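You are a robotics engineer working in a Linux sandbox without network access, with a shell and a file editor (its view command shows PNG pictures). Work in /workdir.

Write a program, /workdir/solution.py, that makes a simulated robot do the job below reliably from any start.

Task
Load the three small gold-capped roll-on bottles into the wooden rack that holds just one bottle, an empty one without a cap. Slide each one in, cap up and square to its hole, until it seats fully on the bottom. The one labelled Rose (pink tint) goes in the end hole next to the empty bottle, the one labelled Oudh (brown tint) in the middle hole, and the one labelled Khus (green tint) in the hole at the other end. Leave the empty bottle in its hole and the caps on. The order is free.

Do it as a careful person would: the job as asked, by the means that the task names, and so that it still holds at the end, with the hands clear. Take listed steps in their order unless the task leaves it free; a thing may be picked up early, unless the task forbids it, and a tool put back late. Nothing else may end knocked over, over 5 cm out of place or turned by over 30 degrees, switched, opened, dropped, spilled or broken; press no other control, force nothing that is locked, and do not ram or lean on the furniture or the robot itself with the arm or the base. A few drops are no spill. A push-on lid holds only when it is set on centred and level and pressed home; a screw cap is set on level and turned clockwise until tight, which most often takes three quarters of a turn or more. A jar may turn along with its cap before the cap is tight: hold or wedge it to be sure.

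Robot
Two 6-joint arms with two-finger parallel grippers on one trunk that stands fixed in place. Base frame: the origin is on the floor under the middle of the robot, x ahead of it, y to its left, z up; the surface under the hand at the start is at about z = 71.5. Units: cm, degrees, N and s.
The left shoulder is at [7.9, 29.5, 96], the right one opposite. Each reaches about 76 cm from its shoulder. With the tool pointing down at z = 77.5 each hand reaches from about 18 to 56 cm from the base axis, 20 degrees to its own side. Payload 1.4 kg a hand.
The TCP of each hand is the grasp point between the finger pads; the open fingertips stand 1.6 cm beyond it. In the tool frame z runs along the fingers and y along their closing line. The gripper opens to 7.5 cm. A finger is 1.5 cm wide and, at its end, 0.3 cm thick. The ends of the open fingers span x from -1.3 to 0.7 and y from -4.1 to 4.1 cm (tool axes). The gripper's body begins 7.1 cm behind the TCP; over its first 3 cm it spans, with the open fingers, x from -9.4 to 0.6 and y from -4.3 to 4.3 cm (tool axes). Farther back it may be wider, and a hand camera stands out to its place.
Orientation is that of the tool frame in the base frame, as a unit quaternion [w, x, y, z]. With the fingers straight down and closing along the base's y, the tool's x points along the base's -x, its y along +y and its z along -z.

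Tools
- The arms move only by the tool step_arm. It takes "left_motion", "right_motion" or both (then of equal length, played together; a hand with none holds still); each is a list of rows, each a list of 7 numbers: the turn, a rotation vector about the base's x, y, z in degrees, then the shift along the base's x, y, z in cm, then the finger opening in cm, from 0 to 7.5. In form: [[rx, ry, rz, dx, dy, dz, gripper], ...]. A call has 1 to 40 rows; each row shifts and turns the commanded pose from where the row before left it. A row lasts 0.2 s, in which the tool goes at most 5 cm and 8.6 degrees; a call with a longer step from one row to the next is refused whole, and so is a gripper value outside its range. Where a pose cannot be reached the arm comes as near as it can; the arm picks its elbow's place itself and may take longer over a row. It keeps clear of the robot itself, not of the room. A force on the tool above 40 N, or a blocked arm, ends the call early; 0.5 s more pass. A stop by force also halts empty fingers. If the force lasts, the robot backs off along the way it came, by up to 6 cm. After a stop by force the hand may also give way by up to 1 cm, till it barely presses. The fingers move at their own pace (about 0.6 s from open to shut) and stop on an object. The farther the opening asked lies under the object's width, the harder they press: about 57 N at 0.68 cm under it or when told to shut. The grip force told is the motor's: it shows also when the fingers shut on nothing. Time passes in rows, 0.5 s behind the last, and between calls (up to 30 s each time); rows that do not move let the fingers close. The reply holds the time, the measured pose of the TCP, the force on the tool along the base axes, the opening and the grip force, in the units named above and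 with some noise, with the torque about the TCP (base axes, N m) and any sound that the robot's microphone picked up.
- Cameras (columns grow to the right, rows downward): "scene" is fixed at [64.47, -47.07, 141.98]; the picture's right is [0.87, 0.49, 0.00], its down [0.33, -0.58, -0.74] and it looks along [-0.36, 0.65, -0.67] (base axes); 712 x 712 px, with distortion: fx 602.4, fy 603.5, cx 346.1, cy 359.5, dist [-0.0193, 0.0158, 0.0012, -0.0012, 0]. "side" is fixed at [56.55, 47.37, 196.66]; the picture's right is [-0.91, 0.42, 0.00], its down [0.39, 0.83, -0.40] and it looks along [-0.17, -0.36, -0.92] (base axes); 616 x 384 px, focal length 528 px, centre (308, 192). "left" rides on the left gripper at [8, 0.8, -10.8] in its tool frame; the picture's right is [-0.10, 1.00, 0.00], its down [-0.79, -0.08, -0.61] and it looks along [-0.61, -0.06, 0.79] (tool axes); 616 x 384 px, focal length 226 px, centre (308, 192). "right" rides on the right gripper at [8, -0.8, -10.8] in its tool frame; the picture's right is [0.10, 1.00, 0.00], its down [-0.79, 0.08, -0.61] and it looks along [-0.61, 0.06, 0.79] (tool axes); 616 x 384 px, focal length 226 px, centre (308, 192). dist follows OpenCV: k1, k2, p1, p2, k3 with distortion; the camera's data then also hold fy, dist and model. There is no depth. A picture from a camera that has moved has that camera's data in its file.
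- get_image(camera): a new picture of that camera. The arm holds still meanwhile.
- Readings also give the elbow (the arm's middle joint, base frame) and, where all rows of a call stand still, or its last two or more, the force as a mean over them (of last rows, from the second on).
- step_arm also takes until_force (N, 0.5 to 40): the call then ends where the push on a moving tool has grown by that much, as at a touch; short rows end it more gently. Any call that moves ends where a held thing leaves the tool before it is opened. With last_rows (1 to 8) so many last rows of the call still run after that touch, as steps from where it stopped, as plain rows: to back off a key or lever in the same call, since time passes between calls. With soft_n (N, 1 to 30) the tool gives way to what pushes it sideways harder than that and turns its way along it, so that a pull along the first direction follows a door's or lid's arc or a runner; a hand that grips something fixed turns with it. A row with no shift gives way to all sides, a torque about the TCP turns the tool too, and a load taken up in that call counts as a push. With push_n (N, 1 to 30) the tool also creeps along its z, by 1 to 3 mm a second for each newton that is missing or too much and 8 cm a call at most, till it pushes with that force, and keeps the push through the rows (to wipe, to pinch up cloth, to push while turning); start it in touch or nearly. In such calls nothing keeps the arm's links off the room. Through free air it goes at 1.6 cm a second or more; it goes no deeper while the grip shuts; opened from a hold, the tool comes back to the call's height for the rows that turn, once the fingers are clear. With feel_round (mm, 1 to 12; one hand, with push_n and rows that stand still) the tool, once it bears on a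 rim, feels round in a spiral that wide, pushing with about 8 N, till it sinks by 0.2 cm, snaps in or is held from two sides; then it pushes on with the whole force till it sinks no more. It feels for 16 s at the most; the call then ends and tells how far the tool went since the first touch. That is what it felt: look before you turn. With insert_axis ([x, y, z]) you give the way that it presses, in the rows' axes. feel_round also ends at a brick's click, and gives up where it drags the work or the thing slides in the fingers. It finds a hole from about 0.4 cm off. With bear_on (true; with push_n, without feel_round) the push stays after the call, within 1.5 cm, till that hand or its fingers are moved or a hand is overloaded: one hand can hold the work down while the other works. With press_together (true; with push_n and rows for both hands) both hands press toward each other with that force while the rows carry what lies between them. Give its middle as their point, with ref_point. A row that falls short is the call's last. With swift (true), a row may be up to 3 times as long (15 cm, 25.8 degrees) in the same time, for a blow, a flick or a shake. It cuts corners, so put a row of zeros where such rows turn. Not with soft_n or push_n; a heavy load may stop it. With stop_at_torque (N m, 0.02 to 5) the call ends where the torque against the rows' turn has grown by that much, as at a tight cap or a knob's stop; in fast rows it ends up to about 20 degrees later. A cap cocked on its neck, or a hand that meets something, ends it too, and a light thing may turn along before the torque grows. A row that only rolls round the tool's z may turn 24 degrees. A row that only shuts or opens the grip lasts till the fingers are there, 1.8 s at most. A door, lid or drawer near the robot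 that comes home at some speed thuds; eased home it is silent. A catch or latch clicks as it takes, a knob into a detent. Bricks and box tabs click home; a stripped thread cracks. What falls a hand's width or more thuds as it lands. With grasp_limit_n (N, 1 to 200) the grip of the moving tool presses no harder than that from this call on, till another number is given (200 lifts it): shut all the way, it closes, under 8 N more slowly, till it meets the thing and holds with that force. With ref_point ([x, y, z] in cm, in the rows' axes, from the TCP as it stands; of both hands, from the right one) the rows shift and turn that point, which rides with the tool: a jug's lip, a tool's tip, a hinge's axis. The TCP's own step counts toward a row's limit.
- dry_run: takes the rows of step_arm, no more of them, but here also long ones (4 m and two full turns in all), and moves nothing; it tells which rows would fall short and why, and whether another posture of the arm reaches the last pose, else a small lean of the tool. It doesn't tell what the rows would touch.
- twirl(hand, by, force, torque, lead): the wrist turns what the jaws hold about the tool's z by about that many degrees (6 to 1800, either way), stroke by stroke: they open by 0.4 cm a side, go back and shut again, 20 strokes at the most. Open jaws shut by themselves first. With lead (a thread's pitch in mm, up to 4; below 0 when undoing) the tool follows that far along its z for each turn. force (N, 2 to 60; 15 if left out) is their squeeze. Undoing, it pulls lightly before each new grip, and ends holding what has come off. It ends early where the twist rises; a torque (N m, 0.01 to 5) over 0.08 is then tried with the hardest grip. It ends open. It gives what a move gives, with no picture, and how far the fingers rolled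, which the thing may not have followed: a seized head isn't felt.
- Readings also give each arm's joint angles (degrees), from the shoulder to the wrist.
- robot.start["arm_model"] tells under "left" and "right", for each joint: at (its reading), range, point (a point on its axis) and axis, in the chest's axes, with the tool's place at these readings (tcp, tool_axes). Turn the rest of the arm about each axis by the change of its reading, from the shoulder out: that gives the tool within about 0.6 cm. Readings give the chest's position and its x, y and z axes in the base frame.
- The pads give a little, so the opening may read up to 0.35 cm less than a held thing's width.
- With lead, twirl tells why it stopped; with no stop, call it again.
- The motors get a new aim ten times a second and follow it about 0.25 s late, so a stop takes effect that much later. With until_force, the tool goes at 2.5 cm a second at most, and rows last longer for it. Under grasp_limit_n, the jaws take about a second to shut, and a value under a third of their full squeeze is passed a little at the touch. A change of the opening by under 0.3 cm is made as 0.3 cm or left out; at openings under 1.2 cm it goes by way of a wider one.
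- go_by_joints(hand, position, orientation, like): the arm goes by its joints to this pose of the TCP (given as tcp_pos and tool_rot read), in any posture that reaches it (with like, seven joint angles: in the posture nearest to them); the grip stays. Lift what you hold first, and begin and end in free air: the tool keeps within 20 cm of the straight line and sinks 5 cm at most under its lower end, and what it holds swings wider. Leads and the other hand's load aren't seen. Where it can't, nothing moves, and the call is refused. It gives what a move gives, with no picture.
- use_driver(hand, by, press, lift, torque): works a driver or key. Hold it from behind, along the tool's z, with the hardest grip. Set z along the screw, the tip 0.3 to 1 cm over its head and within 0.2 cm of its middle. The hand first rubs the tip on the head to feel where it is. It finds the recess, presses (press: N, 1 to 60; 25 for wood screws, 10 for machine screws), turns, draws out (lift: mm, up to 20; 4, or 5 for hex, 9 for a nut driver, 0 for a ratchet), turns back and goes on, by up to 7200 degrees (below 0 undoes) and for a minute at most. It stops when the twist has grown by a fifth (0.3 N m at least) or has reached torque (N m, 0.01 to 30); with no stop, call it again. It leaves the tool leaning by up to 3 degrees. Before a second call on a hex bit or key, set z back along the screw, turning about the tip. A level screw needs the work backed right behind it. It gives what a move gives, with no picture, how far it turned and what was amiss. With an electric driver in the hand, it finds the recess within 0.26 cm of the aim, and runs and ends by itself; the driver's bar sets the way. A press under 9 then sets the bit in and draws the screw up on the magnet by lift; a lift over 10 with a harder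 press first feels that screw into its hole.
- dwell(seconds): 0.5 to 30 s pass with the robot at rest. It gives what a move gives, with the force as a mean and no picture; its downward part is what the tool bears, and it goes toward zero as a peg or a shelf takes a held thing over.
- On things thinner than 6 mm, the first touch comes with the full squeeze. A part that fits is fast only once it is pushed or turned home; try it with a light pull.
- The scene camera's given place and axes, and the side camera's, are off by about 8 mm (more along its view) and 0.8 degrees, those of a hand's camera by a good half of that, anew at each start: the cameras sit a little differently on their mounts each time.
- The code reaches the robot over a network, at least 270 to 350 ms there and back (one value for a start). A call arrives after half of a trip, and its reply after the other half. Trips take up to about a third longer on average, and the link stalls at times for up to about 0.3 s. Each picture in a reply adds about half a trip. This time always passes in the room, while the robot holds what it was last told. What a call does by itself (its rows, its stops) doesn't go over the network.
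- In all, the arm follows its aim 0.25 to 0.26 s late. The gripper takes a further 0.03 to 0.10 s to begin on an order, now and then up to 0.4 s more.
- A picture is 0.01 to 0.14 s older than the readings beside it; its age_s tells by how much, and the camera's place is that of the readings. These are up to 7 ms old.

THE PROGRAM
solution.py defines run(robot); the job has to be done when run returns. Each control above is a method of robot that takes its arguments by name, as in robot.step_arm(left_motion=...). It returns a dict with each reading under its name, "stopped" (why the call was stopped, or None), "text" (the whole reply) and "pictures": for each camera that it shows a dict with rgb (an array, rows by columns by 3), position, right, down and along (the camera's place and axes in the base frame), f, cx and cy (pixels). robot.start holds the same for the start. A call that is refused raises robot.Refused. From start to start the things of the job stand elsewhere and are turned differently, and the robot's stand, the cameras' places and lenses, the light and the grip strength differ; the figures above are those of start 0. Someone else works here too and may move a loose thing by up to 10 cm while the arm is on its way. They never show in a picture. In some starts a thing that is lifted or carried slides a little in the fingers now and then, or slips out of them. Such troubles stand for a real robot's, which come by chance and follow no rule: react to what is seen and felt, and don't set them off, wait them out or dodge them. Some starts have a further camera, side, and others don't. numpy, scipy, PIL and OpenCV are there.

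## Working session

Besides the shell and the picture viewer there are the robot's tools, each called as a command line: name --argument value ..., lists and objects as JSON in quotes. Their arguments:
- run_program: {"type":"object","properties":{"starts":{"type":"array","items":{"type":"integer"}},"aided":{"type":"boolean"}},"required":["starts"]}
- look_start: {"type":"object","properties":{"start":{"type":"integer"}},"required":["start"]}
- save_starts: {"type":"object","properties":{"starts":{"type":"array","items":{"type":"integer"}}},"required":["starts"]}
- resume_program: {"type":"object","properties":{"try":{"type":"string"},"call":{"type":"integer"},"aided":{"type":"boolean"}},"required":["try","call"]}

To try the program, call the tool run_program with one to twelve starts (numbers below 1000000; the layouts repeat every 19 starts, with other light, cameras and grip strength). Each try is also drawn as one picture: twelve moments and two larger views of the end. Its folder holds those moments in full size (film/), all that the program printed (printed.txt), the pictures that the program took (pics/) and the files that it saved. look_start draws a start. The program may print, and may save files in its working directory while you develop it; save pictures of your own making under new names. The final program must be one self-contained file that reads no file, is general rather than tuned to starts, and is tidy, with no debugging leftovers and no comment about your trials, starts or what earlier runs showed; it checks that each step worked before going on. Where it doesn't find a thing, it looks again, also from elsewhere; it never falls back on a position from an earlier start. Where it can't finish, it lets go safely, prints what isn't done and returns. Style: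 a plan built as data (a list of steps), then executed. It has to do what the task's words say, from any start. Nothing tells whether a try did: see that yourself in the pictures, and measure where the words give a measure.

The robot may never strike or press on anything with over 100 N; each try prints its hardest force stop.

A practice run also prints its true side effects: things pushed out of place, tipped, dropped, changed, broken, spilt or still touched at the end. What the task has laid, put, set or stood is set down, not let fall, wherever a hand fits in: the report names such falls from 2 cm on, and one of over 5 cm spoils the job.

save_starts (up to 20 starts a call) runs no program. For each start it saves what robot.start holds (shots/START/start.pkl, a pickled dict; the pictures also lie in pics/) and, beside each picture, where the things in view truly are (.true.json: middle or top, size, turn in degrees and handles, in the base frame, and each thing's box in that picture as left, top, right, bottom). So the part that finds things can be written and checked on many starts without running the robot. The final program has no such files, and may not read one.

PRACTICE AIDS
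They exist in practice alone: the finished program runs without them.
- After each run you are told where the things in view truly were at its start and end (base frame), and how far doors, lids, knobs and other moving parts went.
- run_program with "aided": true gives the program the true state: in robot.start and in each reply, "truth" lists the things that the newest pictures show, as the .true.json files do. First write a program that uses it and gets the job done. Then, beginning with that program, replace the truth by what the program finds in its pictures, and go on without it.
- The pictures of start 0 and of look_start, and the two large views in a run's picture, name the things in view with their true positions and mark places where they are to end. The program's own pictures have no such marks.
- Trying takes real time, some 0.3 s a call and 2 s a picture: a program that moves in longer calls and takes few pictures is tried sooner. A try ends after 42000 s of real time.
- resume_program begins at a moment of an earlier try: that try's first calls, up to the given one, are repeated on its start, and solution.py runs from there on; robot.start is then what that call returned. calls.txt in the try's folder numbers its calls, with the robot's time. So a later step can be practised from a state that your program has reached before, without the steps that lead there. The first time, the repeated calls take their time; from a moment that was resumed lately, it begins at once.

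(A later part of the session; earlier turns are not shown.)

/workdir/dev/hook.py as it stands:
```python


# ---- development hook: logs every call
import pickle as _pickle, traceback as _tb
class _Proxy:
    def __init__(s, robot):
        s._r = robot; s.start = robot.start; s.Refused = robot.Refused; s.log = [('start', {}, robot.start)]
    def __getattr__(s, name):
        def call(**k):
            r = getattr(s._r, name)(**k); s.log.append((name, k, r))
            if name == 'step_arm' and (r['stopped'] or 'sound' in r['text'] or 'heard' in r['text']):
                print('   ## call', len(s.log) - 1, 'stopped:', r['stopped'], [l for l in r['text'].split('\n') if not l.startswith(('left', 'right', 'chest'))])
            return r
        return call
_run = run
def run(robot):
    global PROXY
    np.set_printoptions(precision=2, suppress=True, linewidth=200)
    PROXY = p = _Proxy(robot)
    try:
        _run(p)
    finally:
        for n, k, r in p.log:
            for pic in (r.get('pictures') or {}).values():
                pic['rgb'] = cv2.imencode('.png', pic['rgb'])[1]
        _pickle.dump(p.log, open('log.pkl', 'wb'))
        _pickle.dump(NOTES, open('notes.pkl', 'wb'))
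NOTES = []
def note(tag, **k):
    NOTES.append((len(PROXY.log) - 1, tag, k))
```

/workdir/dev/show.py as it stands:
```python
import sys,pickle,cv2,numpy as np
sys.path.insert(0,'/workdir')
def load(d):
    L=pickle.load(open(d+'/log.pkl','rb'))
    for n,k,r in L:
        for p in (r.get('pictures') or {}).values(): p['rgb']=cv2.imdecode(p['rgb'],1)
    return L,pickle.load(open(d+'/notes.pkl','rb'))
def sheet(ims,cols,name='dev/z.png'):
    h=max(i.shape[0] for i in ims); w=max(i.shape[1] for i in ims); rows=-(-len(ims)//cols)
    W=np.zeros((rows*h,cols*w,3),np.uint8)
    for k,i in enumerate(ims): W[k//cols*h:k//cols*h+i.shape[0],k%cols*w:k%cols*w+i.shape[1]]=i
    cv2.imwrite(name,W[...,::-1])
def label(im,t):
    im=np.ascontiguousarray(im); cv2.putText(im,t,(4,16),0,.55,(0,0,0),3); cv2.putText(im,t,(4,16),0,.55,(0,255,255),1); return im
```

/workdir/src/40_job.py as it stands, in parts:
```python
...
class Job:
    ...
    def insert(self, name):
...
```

View /workdir/runs/006_start0/film.png

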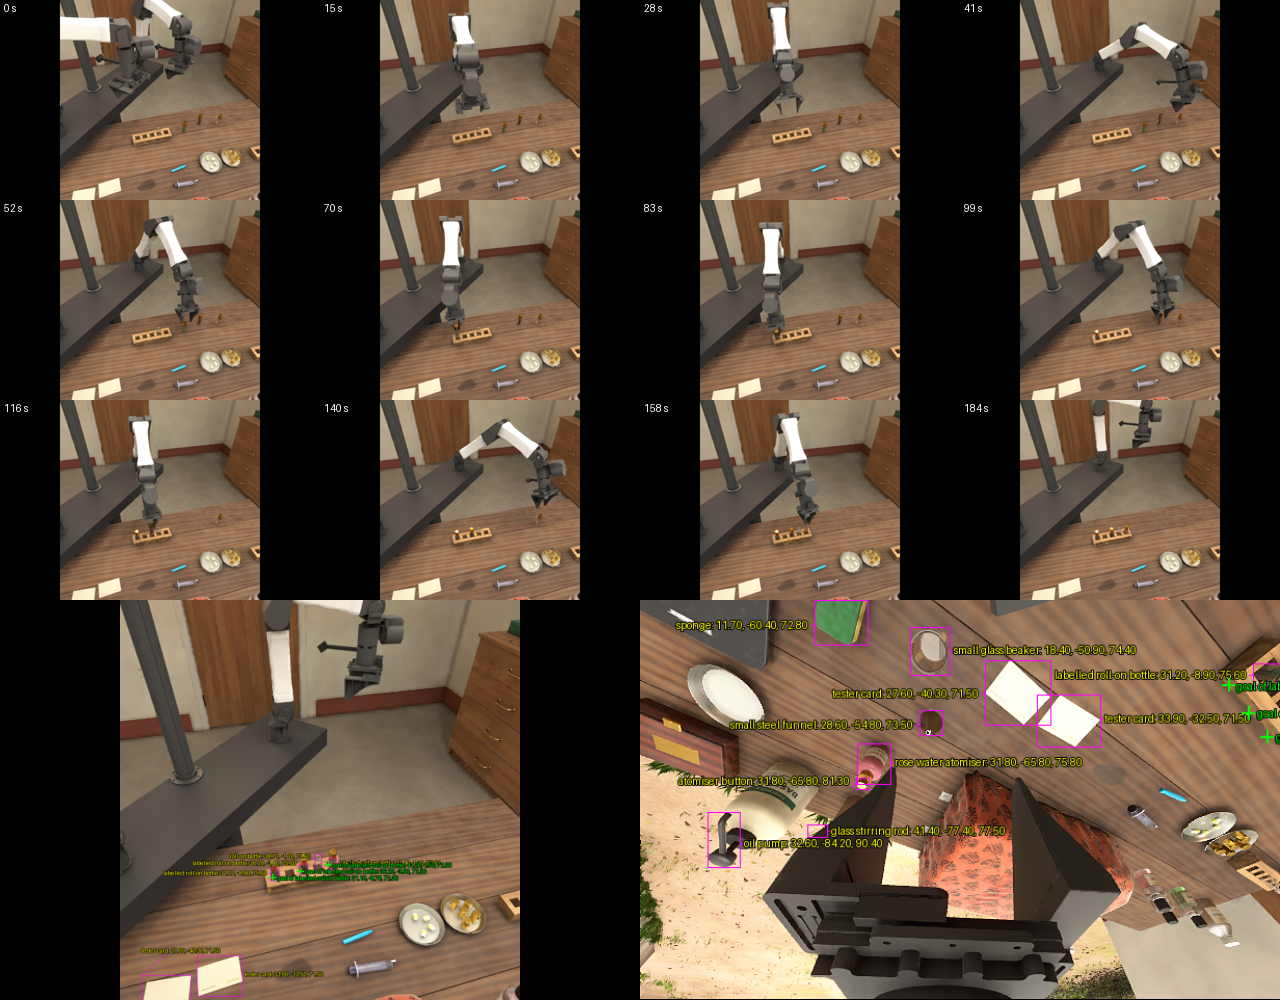

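```bash
cd /workdir && cat > dev/notes.py <<'EOF'
import sys; sys.path.insert(0,'/workdir/dev')
from show import *
np.set_printoptions(precision=2,suppress=True,linewidth=220)
d=sys.argv[1]; N=pickle.load(open(d+'/notes.pkl','rb'))
lo,hi=(int(sys.argv[2]),int(sys.argv[3])) if len(sys.argv)>3 else (0,1e9)
skip=sys.argv[4].split(',') if len(sys.argv)>4 else []
U=np.array([1,1,1,57.3,57.3])
last=None
for i,t,k in N:
    if not lo<=i<=hi or t in skip: continue
    if t in('rack',): s='rack %.2f/%d s%.1f e%s'%(k['agree'],k['seen'],k['surprise'],np.array(k['ends']))
    elif t=='bottle': s='bottle %.2f/%d s%.1f %s'%(k['agree'],k['seen'],k['surprise'],k['bottle'][:3,3])
    elif t in('held','slid'): s='%s %.2f/%d s%.1f %s'%(t,k['agree'],k['seen'],k['surprise'],k['after']*U)
    elif t=='watch': s='BOTTOM %s'%k['bottom']
    elif t=='glitter': s='glitter %s'%(k['glitter']*100)
    else: s=t+' '+' '.join('%s=%s'%(a,np.round(b,2) if not isinstance(b,(str,bool)) else b) for a,b in k.items())
    print(('\n%d '%i if i!=last else ' | ')+s,end=''); last=i
print()
EOF
python3 dev/notes.py runs/006_start0
```

```text
6 search rack agree=[0.96 0.78 0.71] seen=[220 220 220] surprise=1.76
9 rack 0.97/220 s2.2 e[1. 1.]
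12 rack 0.96/220 s2.0 e[1. 1.]
15 rack 0.99/220 s1.8 e[1. 1.] | glitter [1.9  1.49 2.11 8.56 1.59]
19 guess score=1.03 at=[63.5  23.25 71.5 ] axis=[0. 0. 1.] | bottle 0.60/63 s3.7 [63.52 23.24 71.38] | tint tint=[-0.26 -0.39] at=[63.52 23.24 71.38]
21 guess score=1.03 at=[54.25 18.25 71.5 ] axis=[0. 0. 1.] | bottle 0.84/63 s3.3 [54.21 18.26 71.39] | tint tint=[-0.26 -0.97] at=[54.21 18.26 71.39]
23 guess score=1.02 at=[49.25  9.   71.5 ] axis=[0. 0. 1.] | bottle 0.75/63 s3.2 [49.23  9.   71.39] | tint tint=[ 0.07 -0.65] at=[49.23  9.   71.39]
25 rack 0.96/215 s2.1 e[1. 1.] | bottle 0.71/63 s3.8 [49.28  9.11 71.29] | tint tint=[ 0.08 -0.44] at=[49.28  9.11 71.29] name=Khus
27 rack 0.94/175 s2.0 e[1.] | bottle 0.73/63 s3.9 [49.25  9.06 71.3 ] | tint tint=[ 0.09 -0.44] at=[49.25  9.06 71.3 ] name=Khus
29 rack 0.93/155 s1.7 e[1.] | bottle 0.81/63 s3.8 [49.24  9.05 71.32] | tint tint=[ 0.11 -0.32] at=[49.24  9.05 71.32] name=Khus | pick miss miss=[0.17 0.06 0.12]
32 held 0.83/46 s3.9 [ 0.07 -0.    0.   30.18  0.3 ]
34 held 0.85/46 s2.7 [ 0.08 -0.   -0.   30.18  0.33] | rack 0.93/165 s1.9 e[1.] | BOTTOM [-0.03  0.28  6.37]
36 held 0.87/46 s2.7 [ 0.08 -0.01 -0.   30.15  0.41] | rack 0.90/220 s1.4 e[1. 1.] | BOTTOM [0.02 0.13 1.95]
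38 held 0.83/46 s2.6 [ 0.08 -0.01 -0.01 30.12  0.51] | rack 0.90/220 s1.7 e[1. 1.] | BOTTOM [-0.2   0.24  0.94]
40 held 0.93/46 s2.4 [ 0.08 -0.01 -0.01 30.09  0.53] | rack 0.91/220 s2.2 e[1. 1.] | BOTTOM [-0.12  0.3   0.3 ]
42 held 0.85/46 s2.5 [ 0.08 -0.01 -0.02 30.07  0.57] | rack 0.91/220 s2.1 e[1. 1.] | BOTTOM [ 0.03 -0.01  0.31]
44 held 0.79/39 s2.7 [ 0.08 -0.01 -0.02 30.05  0.57] | rack 0.92/216 s1.8 e[1. 1.] | BOTTOM [ 0.    0.01 -1.01]
46 held 0.82/33 s2.3 [ 0.08 -0.01  0.   30.08  0.57] | rack 0.92/212 s1.9 e[1.] | BOTTOM [ 0.12 -0.19 -2.3 ]
48 held 0.91/33 s2.2 [ 0.07 -0.02  0.01 30.08  0.58] | rack 0.92/212 s1.7 e[1.] | BOTTOM [ 0.13 -0.2  -2.31]
52 rack 0.90/220 s2.6 e[1. 1.] | bottle 0.76/50 s3.3 [32.25 -8.2  72.22]Traceback (most recent call last):
    return bound(*args, **kwds)
numpy._core._exceptions._UFuncOutputCastingError: Cannot cast ufunc 'multiply' output from dtype('float64') to dtype('bool') with casting rule 'same_kind'

During handling of the above exception, another exception occurred:

Traceback (most recent call last):
  File "/workdir/dev/notes.py", line 16, in <module>
    else: s=t+' '+' '.join('%s=%s'%(a,np.round(b,2) if not isinstance(b,(str,bool)) else b) for a,b in k.items())
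                  ~~~~~~~~^^^^^^^^^^^^^^^^^^^^^^^^^^^^^^^^^^^^^^^^^^^^^^^^^^^^^^^^^^^^^^^^^^^^^^^^^^^^^^^^^^^^^^^
  File "/workdir/dev/notes.py", line 16, in <genexpr>
    else: s=t+' '+' '.join('%s=%s'%(a,np.round(b,2) if not isinstance(b,(str,bool)) else b) for a,b in k.items())
                                      ~~~~~~~~^^^^^
numpy._core._exceptions._UFuncOutputCastingError: Cannot cast ufunc 'multiply' output from dtype('float64') to dtype('bool') with casting rule 'same_kind'
```

```bash
cd /workdir && ls && ls src dev && cat dev/build.sh && cat src/10_head.py
```

```text
dev
old
pics
runs
shots
solution.py
src
start0
dev:
a1.py
a10.py
a11.py
a12.py
a13.py
a14.py
a15.py
a16.py
a2.py
a3.py
a4.py
a5.py
a6.py
a7.py
a8.py
a9.py
build.sh
common.py
eyes.pkl
hook.py
lib.py
notes.py
p1.py
p2.py
p3.py
p4.py
sheet0.png
sheet1.png
sheet2.png
sheet3.png
show.py
t1.py
tab.py
z.png
z2.png

src:
10_head.py
20_vision.py
30_arm.py
40_job.py
#!/bin/sh
cd /workdir && cat src/*.py $1 dev/hook.py > solution.py && python3 -m pyflakes solution.py 2>/dev/null; python3 -c "import ast;ast.parse(open('/workdir/solution.py').read())"
"""Load the Rose, Oudh and Khus roll-on bottles into their holes in the sales rack.

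The fixed cameras say roughly where things are.  The hand's camera then measures the rack, the
bottles and the fingers by fitting their outlines; these fits also calibrate the arm, whose
readings are some degrees off.  Lengths are in cm, angles in radians unless marked otherwise.
"""
from collections import namedtuple
from copy import deepcopy
from functools import partial
from itertools import product

import cv2
import numpy as np
from scipy.spatial.transform import Rotation

# ---------------------------------------------------------------- the things and the robot

TABLE_Z = 71.5
RACK_HALF = np.array([9.6, 2.6])
RACK_HEIGHT, RACK_FLOOR = 3.1, 0.8
HOLE_HALF, HOLE_PITCH, HOLES = 1.1, 3.6, 5
RADIUS, CAP_RADIUS = 0.9, 0.88
LABEL_FOOT, LABEL_TOP = 1.2, 3.6     # heights above a bottle's bottom
CAP_FOOT, CAP_TOP = 5.6, 7.8
GRIP_HEIGHT = 6.6
OPEN = 7.5
TRAVEL_Z = TABLE_Z + 16.5            # for the fingers: a held bottle passes over all the others
PLATFORM_X, PLATFORM_Z = 14.5, 87.0  # the front edge and the top of the robot's own platform
WORKSPACE = np.array([[15.0, -70.0], [85.0, 70.0]])
HANDS = {"left": 1, "right": -1}
UP = np.array([0.0, 0.0, 1.0])
DEG = np.pi / 180
LUMA = np.float32([0.35, 0.5, 0.15])


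class Trouble(Exception):
    """A step did not work."""


# ---------------------------------------------------------------- geometry

inv = np.linalg.inv
norm = np.linalg.norm


def unit(v):
    return v / np.maximum(norm(v, axis=-1, keepdims=True), 1e-9)


def turn(vector):
    return cv2.Rodrigues(np.asarray(vector, float))[0]


def turn_vector(matrix):
    return Rotation.from_matrix(matrix).as_rotvec()


def pose(rotation, position):
    result = np.eye(4)
    result[:3, :3], result[:3, 3] = rotation, position
    return result


def pose_from_axes(axes, position):
    u, _, v = np.linalg.svd(np.column_stack(axes))
    return pose(u @ v, position)


def apply(transform, points):
    return np.asarray(points) @ transform[:3, :3].T + transform[:3, 3]


def shifted(transform, shift):
    return pose(transform[:3, :3], transform[:3, 3] + shift)


def twist_pose(twist):
    return pose(turn(twist[:3]), twist[3:])


def twist_between(a, b):
    """The turn and shift that lead from pose a to pose b, in a's axes."""
    step = inv(a) @ b
    return np.r_[turn_vector(step[:3, :3]), step[:3, 3]]


def blend(a, b, part):
    return a @ twist_pose(part * twist_between(a, b))


def tool_turn(heading, tilt):
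    """Fingers pointing down, raised by tilt toward the heading and closing across it."""
    return turn(heading * UP) @ turn([0, np.pi - tilt, 0])


def direction(heading):
    return np.array([np.cos(heading), np.sin(heading), 0.0])


def heading_of(vector):
    return np.arctan2(vector[1], vector[0])


def wrap(angle, period=2 * np.pi):
    return (angle + period / 2) % period - period / 2


class Chain:
    """An arm's kinematics, from the robot's own model of it."""

    def __init__(self, model, chest):
        self.used = used = [i for i, axis in enumerate(model["axis"]) if any(axis)]
        self.home = np.array(model["at"])[used] * DEG
        self.limits = np.array(model["range"])[used] * DEG
        self.points = apply(chest, np.array(model["point"])[used])
        self.axes = unit(np.array(model["axis"])[used]) @ chest[:3, :3].T
        self.tool = chest @ pose_from_axes(model["tool_axes"], model["tcp"])

    def links(self, joints):
        link, result = np.eye(4), []
        for point, axis, angle in zip(self.points, self.axes, joints - self.home):
            rotation = turn(axis * angle)
            link = link @ pose(rotation, point - rotation @ point)
            result.append(link)
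        return np.array(result)

    def forward(self, joints):
        return self.links(joints)[-1] @ self.tool

    def jacobian(self, joints, point):
        """How a point that rides on the tool shifts (rows 0-2) and turns (3-5) with the joints."""
        links = self.links(joints)
        axes = np.einsum("nij,nj->ni", links[:, :3, :3], self.axes)
        points = np.einsum("nij,nj->ni", links[:, :3, :3], self.points) + links[:, :3, 3]
        return np.vstack([np.cross(axes, point - points).T, axes.T])

    def solve(self, goal, seed):
        """The joints nearest to a tool pose, and by how much they miss it."""
        joints, weight = seed.copy(), np.array([1, 1, 1, 20, 20, 20.0])
        for _ in range(25):
            now = self.forward(joints)
            miss = weight * np.r_[goal[:3, 3] - now[:3, 3], turn_vector(goal[:3, :3] @ now[:3, :3].T)]
            jacobian = weight[:, None] * self.jacobian(joints, now[:3, 3])
            step = np.linalg.solve(jacobian.T @ jacobian + 0.3 * np.eye(6), jacobian.T @ miss)
            moved = np.clip(joints + step * min(1, 0.5 / (abs(step).max() + 1e-12)), *self.limits.T)
            if abs(moved - joints).max() < 2e-5:
                break
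            joints = moved
        return joints, norm(miss)


class Belief:
    """A Gaussian estimate of named groups of numbers."""

    def __init__(self):
        self.mean, self.cov, self.slots = np.zeros(0), np.zeros((0, 0)), {}

    def reset(self, name, mean, sigma):
        if name not in self.slots:
            self.slots[name] = np.arange(len(self.mean), len(self.mean) + len(mean))
            self.mean, self.cov = np.pad(self.mean, (0, len(mean))), np.pad(self.cov, (0, len(mean)))
        slot = self.slots[name]
        self.mean[slot], self.cov[slot], self.cov[:, slot] = mean, 0, 0
        self.loosen(name, sigma)

    def loosen(self, name, sigma):
        self.cov[self.slots[name], self.slots[name]] += np.square(sigma)

    def fade(self, name, kept, sigma):
        """Let a group forget all but the given share of what is known about it."""
        slot = self.slots[name]
        self.mean[slot] *= kept
        self.cov[slot] *= kept[:, None]
        self.cov[:, slot] *= kept
        self.loosen(name, sigma * np.sqrt(1 - kept ** 2))

    def get(self, name, state=None):
        return (self.mean if state is None else state)[self.slots[name]]

    @staticmethod
    def slope(function, state):
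        here, step = function(state), 1e-5
        return np.column_stack([function(state + step * axis) - here for axis in np.eye(len(state))]) / step

    def condition(self, state, slope, residual):
        """Mean, covariance and surprise, given that slope @ (truth - state) = residual +- 1."""
        basis, triangle = np.linalg.qr(slope)
        residual = basis.T @ residual + triangle @ (state - self.mean)
        spread = triangle @ self.cov @ triangle.T + np.eye(len(triangle))
        gain = np.linalg.solve(spread, triangle @ self.cov).T
        cov = self.cov - gain @ triangle @ self.cov
        surprise = np.sqrt(residual @ np.linalg.solve(spread, residual))
        return self.mean + gain @ residual, (cov + cov.T) / 2, surprise

    def given(self, error, sigma):
        """Mean and covariance, given that error(state) = 0 +- sigma."""
        def scaled(state):
            return np.atleast_1d(error(state) / np.asarray(sigma))
        return self.condition(self.mean, self.slope(scaled, self.mean), -scaled(self.mean))[:2]

    def adopt(self, estimate):
        self.mean, self.cov = estimate[:2]

    def copy(self):
        return deepcopy(self)
```

```bash
cd /workdir && cat src/20_vision.py
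```

```text
# ---------------------------------------------------------------- pictures and outlines

class View:
    """One picture with its camera."""

    def __init__(self, picture):
        self.rgb = picture["rgb"].astype(np.float32)
        self.light = self.rgb @ LUMA
        self.clear = np.pad(np.ones_like(self.light)[3:-3, 3:-3], 3)
        self.pose = pose_from_axes([picture[k] for k in ("right", "down", "along")], picture["position"])
        self.focal = np.array([picture["f"], picture.get("fy", picture["f"])])
        self.centre = np.array([picture["cx"], picture["cy"]]) - 0.5
        self.distortion = np.array(picture.get("dist", np.zeros(5)), float)

    def pixels(self, points):
        """Where points given in the camera's frame show in the picture."""
        depth = np.maximum(points[..., 2], 1e-3)
        x, y = points[..., 0] / depth, points[..., 1] / depth
        if self.distortion.any():
            k1, k2, p1, p2, k3 = self.distortion
            r = np.minimum(x * x + y * y, 1.0)
            gain = 1 + r * (k1 + r * (k2 + r * k3))
            x, y = (x * gain + 2 * p1 * x * y + p2 * (r + 2 * x * x),
                    y * gain + 2 * p2 * x * y + p1 * (r + 2 * y * y))
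        return np.stack([x, y], -1) * self.focal + self.centre

    def project(self, points):
        return self.pixels(apply(inv(self.pose), points))

    def hide(self, corners):
        """Leave out what lies behind a convex body, given in the camera's frame."""
        cv2.fillConvexPoly(self.clear, cv2.convexHull(np.int32(self.pixels(corners).round())), 0)

    def shows(self, pixels):
        return sample(self.clear, pixels) > 0.9


def sample(image, pixels):
    grid = np.clip(pixels, -1e4, 1e4).astype(np.float32).reshape(-1, *pixels.shape[-2:])
    values = cv2.remap(image, grid[..., 0], grid[..., 1], cv2.INTER_LINEAR, borderMode=cv2.BORDER_REPLICATE)
    return values.reshape(pixels.shape[:-1] + image.shape[2:])


def yellowness(rgb):
    return np.log((rgb[..., 1] + 10) / (rgb[..., 2] + 10))


Outline = namedtuple("Outline", "points along outward kind")
Fit = namedtuple("Fit", "mean cov surprise agree seen outline")
BRIGHT, DARK, GOLD, OTHER, GLASS = range(5)     # what lies inside an edge


def outline_of(samples):
    return Outline(*(np.array(column) for column in zip(*samples)))


def straight_edge(a, b, outward, kind, spacing=0.4, margin=0.25):
    a, b = np.array(a, float), np.array(b, float)
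    length = norm(b - a)
    parts = np.linspace(margin, length - margin, max(2, int(length / spacing))) / length
    return [(a + part * (b - a), (b - a) / length, outward, kind) for part in parts]


def round_edge(radius, height, angles, way, kind):
    return [(radius * direction(a) + height * UP, direction(a + np.pi / 2), way * UP, kind) for a in angles]


def hole_place(hole):
    return np.array([HOLE_PITCH * (hole - (HOLES - 1) / 2), 0.0, 0.0])


def rack_outline():
    """The edges of the rack's top, in a frame at the middle of that top."""
    samples = []
    faces = [(np.zeros(3), *RACK_HALF, 1)] + [(hole_place(i), HOLE_HALF, HOLE_HALF, -1) for i in range(HOLES)]
    for (middle, x, y, way), side in product(faces, (-1, 1)):
        samples += straight_edge(middle + [-x, side * y, 0], middle + [x, side * y, 0], [0, way * side, 0], BRIGHT)
        samples += straight_edge(middle + [side * x, -y, 0], middle + [side * x, y, 0], [way * side, 0, 0], BRIGHT)
    return outline_of(samples)


def finger_outline():
    """The edges of the open fingertips as the hand's camera sees them, in the tool frame."""
    samples = []
    for s in (-1, 1):
        samples += straight_edge([0.6, 4.05 * s, 1.45], [0.6, 4.52 * s, -1.05], [0, s, 0], DARK, 0.2, 0.1)
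        samples += straight_edge([0.45, 3.75 * s, 1.52], [-0.45, 3.75 * s, 1.52], [0, -s, 0], DARK, 0.15, 0.1)
        samples += straight_edge([-0.5, 3.75 * s, 1.47], [-1.6, 3.75 * s, 0.23], [0, -s, 0], DARK, 0.2, 0.1)
        samples += straight_edge([0.6, 3.82 * s, 1.55], [0.6, 3.98 * s, 1.55], [0, 0, 1], DARK, 0.05, 0.03)
    return outline_of(samples)


RACK_OUTLINE, FINGER_OUTLINE = rack_outline(), finger_outline()


def bottle_outline(seen_as, sunk=0.0):
    """The edges of a bottle that is so far sunk into a hole, in a frame at the middle of its bottom."""
    eye = inv(seen_as)[:3, 3]
    front, arc = heading_of(eye), np.linspace(-45, 45, 7) * DEG
    graze = np.arccos(min(RADIUS / norm(eye[:2]), 1))
    samples = round_edge(RADIUS, LABEL_FOOT, front + arc, -1, BRIGHT)
    samples += round_edge(RADIUS, LABEL_TOP, front + arc, 1, BRIGHT)
    samples += round_edge(CAP_RADIUS, CAP_FOOT, front + arc, -1, GOLD)
    samples += round_edge(CAP_RADIUS, CAP_TOP - 0.07, front + arc, 1, DARK)
    if eye[2] > CAP_TOP + 0.25 * norm(eye[:2]):
        samples += round_edge(CAP_RADIUS - 0.05, CAP_TOP, front + np.pi + arc, 1, OTHER)
    for side in (direction(front - graze), direction(front + graze)):
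        samples += straight_edge(CAP_RADIUS * side + CAP_FOOT * UP, CAP_RADIUS * side + CAP_TOP * UP, side, GOLD, 0.3)
        samples += straight_edge(0.85 * side + LABEL_FOOT * UP, 0.85 * side + 4.8 * UP, side, GLASS, 0.5)
    return outline_of([edge for edge in samples if edge[0][2] > sunk + 0.2])


def edge_pixels(view, seen_as, outline):
    """Where an outline lies in the picture, with its directions along and outward."""
    at = view.pixels(apply(seen_as, outline.points))
    along = unit(view.pixels(apply(seen_as, outline.points + 0.05 * outline.along)) - at)
    out = view.pixels(apply(seen_as, outline.points + 0.05 * outline.outward)) - at
    normal = along[:, ::-1] * [1, -1]
    return at, along, normal * np.sign((normal * out).sum(1))[:, None]


def edge_strength(view, at, along, normal, kind, offsets):
    """How much each offset along the normals looks like an edge of the given kind."""
    line = at[:, None] + offsets[:, None] * normal[:, None]
    inner, outer = (np.mean([sample(view.rgb, line + way * normal[:, None] + k * along[:, None])
                             for k in (-1, 0, 1)], axis=0) for way in (-1, 1))
    level = (inner + outer).mean(axis=(1, 2))[:, None] / 2 + 12
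    brighter = (inner - outer) @ LUMA / level
    golder = yellowness(inner) - yellowness(outer)
    differs = norm(inner - outer, axis=-1) / level / np.sqrt(3)
    return np.choose(kind[:, None], [brighter, -brighter, golder, differs, differs])


def find_edges(view, at, along, normal, kind, reach):
    """For each point of an outline, the offset to the edge in the picture and whether there is one."""
    offsets = np.arange(-reach - 0.5, reach + 0.6, 0.25)
    strength = edge_strength(view, at, along, normal, kind, offsets)
    before, here, after = strength[:, :-2], strength[:, 1:-1], strength[:, 2:]
    merit = np.minimum(here, 0.25) * np.exp(-0.5 * (offsets[1:-1] / reach) ** 2) + 0.1 * here
    merit = np.where((here >= before) & (here > after), merit, -1)
    best = np.arange(len(at)), merit.argmax(1)
    curve = np.minimum(before[best] - 2 * here[best] + after[best], -1e-6)
    offset = offsets[1:-1][best[1]] + 0.25 * np.clip(0.5 * (before[best] - after[best]) / curve, -1, 1)
    return offset, (merit[best] > 0) & (here[best] > 0.05)


def fit_outline(view, belief, place, shape, start=None, reaches=(6, 4, 3, 2, 2), noise=1.0):
    """Fit place(state), a thing's pose in the camera's frame, so that its outline lies on edges."""
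    state = belief.mean if start is None else start
    for reach in reaches:
        seen_as = place(state)
        outline = shape(seen_as) if callable(shape) else shape
        at, along, normal = edge_pixels(view, seen_as, outline)
        offset, found = find_edges(view, at, along, normal, outline.kind, reach)
        rows = belief.slope(lambda s: (view.pixels(apply(place(s), outline.points)) * normal).sum(1), state)
        seen = view.shows(at)
        glass = seen & found & (outline.kind == GLASS)
        if glass.any():                             # the glass tells its middle, but not its width
            offset[glass] -= offset[glass].mean()
            rows[glass] -= rows[glass].mean(axis=0)
        miss = offset
        for scale in (reach, reach / 2, reach / 4, reach / 4):
            weight = (seen & found) / np.sqrt(1 + (miss / scale) ** 2) / (noise * reach / 2)
            mean, cov, surprise = belief.condition(state, weight[:, None] * rows, weight * offset)
            miss = offset - rows @ (mean - state)
        state = mean
    return Fit(state, cov, surprise, seen & found & (abs(miss) < 0.8), seen, outline)


def agreement(fit, part=True):
    """The share of an outline's visible points that lie on edges."""
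    return (fit.agree & part).sum() / max((fit.seen & part).sum(), 1)


# ---------------------------------------------------------------- searching the table

def table_grid(low, high, cell, z):
    xs, ys = np.arange(low[0], high[0], cell), np.arange(low[1], high[1], cell)
    return np.stack([*np.meshgrid(xs, ys), np.full((len(ys), len(xs)), z)], -1)


def peaks(score, count, radius):
    """The highest local maxima of a map, as index pairs."""
    score, found = score.copy(), []
    for _ in range(count):
        row, column = np.unravel_index(score.argmax(), score.shape)
        found.append((row, column))
        cv2.circle(score, (int(column), int(row)), int(radius), -9, -1)
    return found


def search_racks(view, low, high, count, apart, cell=0.25):
    """Poses where the picture looks like a bright top with a row of dark holes, with their scores."""
    pad = int(11 / cell)
    grid = table_grid(np.array(low) - pad * cell, np.array(high) + pad * cell, cell, TABLE_Z + RACK_HEIGHT)
    pixels = view.project(grid)
    shown = np.float32(view.shows(pixels))
    image = (np.log(sample(view.light, pixels) + 12) - 4.5) * shown
    x, y = np.meshgrid(*[np.arange(-pad, pad + 1) * cell] * 2)
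    yaws, scores = np.arange(0, 180, 4) * DEG, []

    def summed(values, weights):
        return cv2.matchTemplate(values, np.float32(weights), cv2.TM_CCORR)

    for yaw in yaws:
        u, v = abs(x * np.cos(yaw) + y * np.sin(yaw)), abs(y * np.cos(yaw) - x * np.sin(yaw))
        area = (u < RACK_HALF[0] + 0.6) & (v < RACK_HALF[1] + 0.6)
        wood = (u < RACK_HALF[0]) & (v < RACK_HALF[1])
        pattern = wood - 2.0 * (wood & (abs(wrap(u, HOLE_PITCH)) < HOLE_HALF) & (v < HOLE_HALF))
        pattern = (pattern - pattern[area].mean()) * area
        number = np.maximum(summed(shown, area), 1)
        level = summed(image, area) / number
        variance = np.maximum(summed(image * image, area) / number - level ** 2, 0) + 0.003
        match = summed(image, pattern) - level * summed(shown, pattern)
        scores.append(match / np.sqrt(variance * (pattern ** 2).sum() * area.sum()))
    best, which = np.max(scores, axis=0), np.argmax(scores, axis=0)
    return [(best[r, c], pose(turn(yaws[which[r, c]] * UP), grid[r + pad, c + pad]))
            for r, c in peaks(best, count, apart / cell)]


def bottle_surface(view, bottoms, axis, height, across):
    """The pixels of the point on a bottle's near side at a height, and so far across from its middle."""
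    centres = bottoms + height * axis
    side = unit(np.cross(axis, view.pose[:3, 3] - centres))
    front = np.cross(side, axis) * np.sqrt(max(RADIUS ** 2 - across ** 2, 0))
    return view.project(centres + across * side + front)


def search_bottles(view, low, high, axes, count, cell=0.25):
    """Poses where the picture looks like a gold cap on a bottle along one of the axes, with their scores."""
    gold, scores, places = yellowness(view.rgb), [], []
    for axis in axes:
        bottoms = table_grid(low, high, cell, TABLE_Z + RADIUS * (1 - axis[2])) - GRIP_HEIGHT * axis * [1, 1, 0]

        def mean_at(image, heights, acrosses):
            return np.mean([sample(image, bottle_surface(view, bottoms, axis, height, across))
                            for height, across in product(heights, acrosses)], axis=0)

        cap = np.min([mean_at(gold, [height], (-0.5, 0, 0.5)) for height in (6.0, 7.1)], axis=0)
        around = [mean_at(gold, (6.1, 7.1), [-1.4]), mean_at(gold, (6.1, 7.1), [1.4]),
                  mean_at(gold, (4.9, 4.2), (-0.4, 0.4)), mean_at(gold, (3.2, 1.8), (-0.4, 0.4))]
        score = cap - (np.max(around, axis=0) + np.mean(around, axis=0)) / 2
        scores.append(np.where(mean_at(view.clear, (2.0, 6.6), [0]) > 0.9, score, -1))
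        places.append(bottoms)
    best, which = np.max(scores, axis=0), np.argmax(scores, axis=0)
    return [(best[at], bottle_pose(places[which[at]][at], axes[which[at]])) for at in peaks(best, count, 3 / cell)]


def bottle_pose(bottom, axis):
    """The frame of a bottle that stands or lies; when it lies, its x points down."""
    return pose(turn(heading_of(axis) * UP) @ turn([0, np.arccos(axis[2]), 0]), bottom)


def tint_of(view, bottle):
    """How green and how light a bottle's oil is, measured against the paper of its label."""
    def colours(heights):
        return sample(view.rgb, np.array([bottle_surface(view, bottle[:3, 3], bottle[:3, 2], height, across)
                                          for height, across in product(heights, np.linspace(-0.5, 0.5, 7))]))
    oil, label = np.median(colours(np.linspace(3.85, 4.5, 5)), axis=0), colours(np.linspace(1.4, 3.4, 12))
    paper = label[label @ LUMA >= np.median(label @ LUMA)].mean(axis=0)
    share = np.log((oil + 5) / (paper + 5))
    return np.array([share[1] - share[0], share @ LUMA])


def neck_glitter(view, rack):
    """For each hole, how much fine detail shows where the neck of a bottle in it would be."""
    corners = np.sqrt(np.maximum(cv2.cornerMinEigenVal(np.log(view.light + 12), 3), 0))
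    result = []
    for hole in range(HOLES):
        foot = apply(rack, hole_place(hole))
        pixels = np.array([bottle_surface(view, foot, UP, height, across)
                           for height, across in product(np.linspace(2.8, 4.4, 8), np.linspace(-0.7, 0.7, 7))])
        result.append(sample(corners, pixels).mean() if view.shows(pixels).all() else np.nan)
    return np.array(result)
```

```bash
cd /workdir && cat src/30_arm.py && cat dev/hook.py && cat dev/notes.py && cat dev/show.py && cat dev/a9.py
```

```text
# ---------------------------------------------------------------- the arms

class Arm:
    """One arm.  Its poses are true ones: the readings, corrected by what the pictures have shown."""

    FRICTION = np.array([0.26, 0.6, 0.5, 0.5, 0.25, 0.35]) * DEG     # how far a joint trails its aim
    BACKLASH = np.array([0.12, 0.05, 0.04, 0.04, 0.05, 0.05]) * DEG
    FINGER = np.array([(x, y, 1.8) for x, y in product((0.8, -0.6), (-0.1, 0.45))]
                      + [(x, y, -5.5) for x, y in product((0.8, -6.8), (-0.1, 2.3))])
    BODY = np.array(list(product((1.0, -9.6), (-5.0, 5.0), (-5.5, -10.0))))
    ROWS = 40

    def __init__(self, robot, hand, belief):
        self.robot, self.hand, self.belief = robot, hand, belief
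        start = robot.start
        self.chain = Chain(start["arm_model"][hand], pose_from_axes(start["chest axes"], start["chest position"]))
        self.shoulder = self.chain.points[0]
        self.camera = inv(self.chain.tool) @ View(start["pictures"][hand]).pose
        self.joints = self.aim = self.chain.home
        self.lead = {way: way * self.FRICTION for way in (-1, 1)}
        self.width, self.opening = start[hand + "_grip_width"], OPEN
        self.calibrated = False
        belief.reset(hand + " base", np.zeros(6), [0.6 * DEG] * 3 + [0.6] * 3)
        belief.reset(hand + " joints", np.zeros(6), 2.0 * DEG)
        belief.reset(hand + " backlash", np.zeros(6), self.BACKLASH)
        belief.reset(hand + " camera", np.zeros(6), [0.5 * DEG] * 3 + [0.4, 0.4, 0.7])

    def base(self, state=None):
        error = twist_pose(self.belief.get(self.hand + " base", state))
        return shifted(error, self.shoulder - error[:3, :3] @ self.shoulder)

    def offsets(self, state=None):
        return self.belief.get(self.hand + " joints", state) + self.belief.get(self.hand + " backlash", state)

    def tool(self, state=None):
        return self.base(state) @ self.chain.forward(self.joints + self.offsets(state))

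    def mount(self, state=None):
        return self.camera @ twist_pose(self.belief.get(self.hand + " camera", state))

    def eye(self, state=None):
        return self.tool(state) @ self.mount(state)

    def bearing(self, point):
        return heading_of(point - self.shoulder)

    def look(self, masked=True):
        view = View(self.robot.get_image(camera=self.hand)["pictures"][self.hand])
        self.joints, _ = self.chain.solve(view.pose @ inv(self.camera), self.joints)
        view.pose = self.eye()
        finger = self.FINGER + [0, self.width / 2, 0]
        for part in (finger, finger * [1, -1, 1], self.BODY) if masked else ():
            view.hide(apply(inv(self.mount()), part))
        return view

    def reaches(self, goal, elbow=26 * DEG):
        """Whether the arm gets to a pose with a bent elbow, with its hand clear of the robot."""
        seed = np.array([0, 35, 85, 20, 90, 0]) * DEG
        seed[0] = self.bearing(goal[:3, 3]) * np.sign(self.chain.axes[0, 2])
        joints, miss = self.chain.solve(inv(self.base()) @ goal, seed)
        joints = joints - self.offsets()
        spare = np.minimum(joints - self.chain.limits[:, 0], self.chain.limits[:, 1] - joints)
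        hand = apply(goal, np.vstack([self.BODY, self.camera[:3, 3]]))
        clear = (hand[:, 0] > PLATFORM_X + 3) | (hand[:, 2] > PLATFORM_Z + 3)
        return miss < 0.05 and joints[2] > elbow and spare.min() > 4 * DEG and clear.all()

    def send(self, aims, **options):
        """Step through joint aims, a row or more to each."""
        rows, before, last = [], self.joints, self.chain.forward(self.aim)
        for aim in map(self.chain.forward, aims):
            step = np.r_[turn_vector(aim[:3, :3] @ last[:3, :3].T) / DEG, (aim - last)[:3, 3]]
            count = int(max(norm(step[:3]) / 8, norm(step[3:]) / 4.5)) + 1
            rows += [[*(step / count).tolist(), self.opening]] * count
            last = aim
        for first in range(0, len(rows), self.ROWS):
            reply = self.robot.step_arm(**{self.hand + "_motion": rows[first:first + self.ROWS]}, **options)
            if reply["stopped"]:
                break
        joints = np.array(reply[self.hand + "_joint angles"])[self.chain.used] * DEG
        place = self.chain.forward(joints)[:3, 3]
        refine = np.linalg.pinv(self.chain.jacobian(joints, place)[:3])
        self.joints = joints + refine @ (reply[self.hand + "_tcp_pos"] - place)
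        self.width = reply[self.hand + "_grip_width"]
        self.aim = self.joints if reply["stopped"] else aims[-1]
        moved = abs(self.joints - before)
        self.belief.fade(self.hand + " backlash", np.exp(-moved / (0.3 * DEG)), self.BACKLASH)
        self.belief.loosen(self.hand + " joints", 0.004 * moved)
        if reply["stopped"]:
            raise Trouble(f"the {self.hand} arm was stopped: {reply['stopped']}")

    def learn_friction(self, step):
        """After a step through free air, note how far the joints that moved trail their aims."""
        trail = np.clip(self.aim - self.joints, self.lead[-1] - 2 * self.FRICTION, self.lead[1] + 2 * self.FRICTION)
        self.aim = self.joints + trail
        for way in (-1, 1):
            learnt = np.clip(0.65 * self.lead[way] + 0.35 * trail, -2.5 * self.FRICTION, 2.5 * self.FRICTION)
            self.lead[way] = np.where(way * step > 0, learnt, self.lead[way])

    def move(self, *goals, pace=2.5):
        """Go straight through tool poses, by about pace cm a row."""
        offsets, back, here, path = self.offsets(), inv(self.base()), self.tool(), [self.joints]
        for goal in goals:
            twist = twist_between(here, goal)
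            count = int(max(norm(twist[3:]) / pace, norm(twist[:3]) / (2 * pace * DEG))) + 1
            for part in np.arange(1, count + 1) / count:
                path.append(self.chain.solve(back @ blend(here, goal, part), path[-1] + offsets)[0] - offsets)
            here = goal
        steps = np.diff(path, axis=0)
        path[-1:] = [path[-1] - steps[-1] / 3, path[-1]]
        lead, aims = self.aim - self.joints, []
        for step, joints in zip(np.diff(path, axis=0), path[1:]):
            wanted = np.where(step > 0, self.lead[1], self.lead[-1])
            lead = lead + (wanted - lead) * np.minimum(abs(step) / (0.08 * DEG), 1)
            aims.append(joints + lead)
        self.send(aims)
        self.learn_friction(steps[-1] * (abs(steps[-1]) > 0.5 * DEG))

    def travel(self, goal):
        """Go up, across at a safe height and down to a pose."""
        here = self.tool()
        ends = [shifted(end, max(0, TRAVEL_Z - end[2, 3]) * UP) for end in (here, goal)]
        self.move(*ends, *([goal] if goal[2, 3] < TRAVEL_Z else []))

    def nudge(self, goal, point, slack, free=True):
        """One small step that brings a point of the tool to where the goal pose has it.

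        slack is the error that matters: sideways, in height and in angle.  Joints whose share would
        be tiny stay stuck; the others are led by their friction.
        """
        goal, before = inv(self.base()) @ goal, self.joints
        tool = self.chain.forward(before + self.offsets())
        at, weight = apply(tool, point), 1 / np.repeat(slack, [2, 1, 3])
        shift = apply(goal, point) - at
        miss = weight * np.r_[shift, turn_vector(goal[:3, :3] @ tool[:3, :3].T)]
        jacobian = weight[:, None] * self.chain.jacobian(before + self.offsets(), at)
        choices = []
        for moving in product((0, 1), repeat=6):
            slope = jacobian * moving
            step = np.linalg.solve(slope.T @ slope + np.eye(6) / (8 * DEG) ** 2, slope.T @ miss)
            jitter = (norm(jacobian, axis=0) * 0.25 * self.FRICTION) ** 2 @ moving
            choices.append((norm(miss - jacobian @ step) ** 2 + jitter, step * moving))
        step = min(choices, key=lambda choice: choice[0])[1]
        lead = np.where(step == 0, self.aim - before, np.where(step > 0, self.lead[1], self.lead[-1]))
        parts = np.linspace(0, 1, 3 + int(norm(shift) / 0.3))
        self.send([before + lead + part * step for part in parts])
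        if free:
            self.learn_friction(step)

    def relax(self):
        """Stop pressing, and stay put."""
        self.send([self.joints + (self.lead[1] + self.lead[-1]) / 2] * 2)

    def grip(self, opening, **options):
        self.opening = opening
        self.send([self.aim], **options)

    def park(self):
        side = HANDS[self.hand]
        self.opening = OPEN
        self.travel(pose(tool_turn(0.3 * side, 0), [self.shoulder[0] + 17, self.shoulder[1] + 17 * side, TABLE_Z + 28]))


# ---- development hook: logs every call
import pickle as _pickle, traceback as _tb
class _Proxy:
    def __init__(s, robot):
        s._r = robot; s.start = robot.start; s.Refused = robot.Refused; s.log = [('start', {}, robot.start)]
    def __getattr__(s, name):
        def call(**k):
            r = getattr(s._r, name)(**k); s.log.append((name, k, r))
            if name == 'step_arm' and (r['stopped'] or 'sound' in r['text'] or 'heard' in r['text']):
                print('   ## call', len(s.log) - 1, 'stopped:', r['stopped'], [l for l in r['text'].split('\n') if not l.startswith(('left', 'right', 'chest'))])
            return r
        return call
_run = run
def run(robot):
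    global PROXY
    np.set_printoptions(precision=2, suppress=True, linewidth=200)
    PROXY = p = _Proxy(robot)
    try:
        _run(p)
    finally:
        for n, k, r in p.log:
            for pic in (r.get('pictures') or {}).values():
                pic['rgb'] = cv2.imencode('.png', pic['rgb'])[1]
        _pickle.dump(p.log, open('log.pkl', 'wb'))
        _pickle.dump(NOTES, open('notes.pkl', 'wb'))
NOTES = []
def note(tag, **k):
    NOTES.append((len(PROXY.log) - 1, tag, k))
import sys; sys.path.insert(0,'/workdir/dev')
from show import *
np.set_printoptions(precision=2,suppress=True,linewidth=220)
d=sys.argv[1]; N=pickle.load(open(d+'/notes.pkl','rb'))
lo,hi=(int(sys.argv[2]),int(sys.argv[3])) if len(sys.argv)>3 else (0,1e9)
skip=sys.argv[4].split(',') if len(sys.argv)>4 else []
U=np.array([1,1,1,57.3,57.3])
last=None
for i,t,k in N:
    if not lo<=i<=hi or t in skip: continue
    if t in('rack',): s='rack %.2f/%d s%.1f e%s'%(k['agree'],k['seen'],k['surprise'],np.array(k['ends']))
    elif t=='bottle': s='bottle %.2f/%d s%.1f %s'%(k['agree'],k['seen'],k['surprise'],k['bottle'][:3,3])
    elif t in('held','slid'): s='%s %.2f/%d s%.1f %s'%(t,k['agree'],k['seen'],k['surprise'],k['after']*U)
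    elif t=='watch': s='BOTTOM %s'%k['bottom']
    elif t=='glitter': s='glitter %s'%(k['glitter']*100)
    else: s=t+' '+' '.join('%s=%s'%(a,np.round(b,2) if not isinstance(b,(str,bool)) else b) for a,b in k.items())
    print(('\n%d '%i if i!=last else ' | ')+s,end=''); last=i
print()
import sys,pickle,cv2,numpy as np
sys.path.insert(0,'/workdir')
def load(d):
    L=pickle.load(open(d+'/log.pkl','rb'))
    for n,k,r in L:
        for p in (r.get('pictures') or {}).values(): p['rgb']=cv2.imdecode(p['rgb'],1)
    return L,pickle.load(open(d+'/notes.pkl','rb'))
def sheet(ims,cols,name='dev/z.png'):
    h=max(i.shape[0] for i in ims); w=max(i.shape[1] for i in ims); rows=-(-len(ims)//cols)
    W=np.zeros((rows*h,cols*w,3),np.uint8)
    for k,i in enumerate(ims): W[k//cols*h:k//cols*h+i.shape[0],k%cols*w:k%cols*w+i.shape[1]]=i
    cv2.imwrite(name,W[...,::-1])
def label(im,t):
    im=np.ascontiguousarray(im); cv2.putText(im,t,(4,16),0,.55,(0,0,0),3); cv2.putText(im,t,(4,16),0,.55,(0,255,255),1); return im
import sys; sys.path.insert(0,'dev')
from show import *
L,N=load(sys.argv[1])
ims=[]
for i in map(int,sys.argv[2:]):
    for c,p in L[i][2]['pictures'].items(): ims.append(label(p['rgb'],'%d %s'%(i,c)))
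sheet(ims,3 if len(ims)>4 else 2)
```

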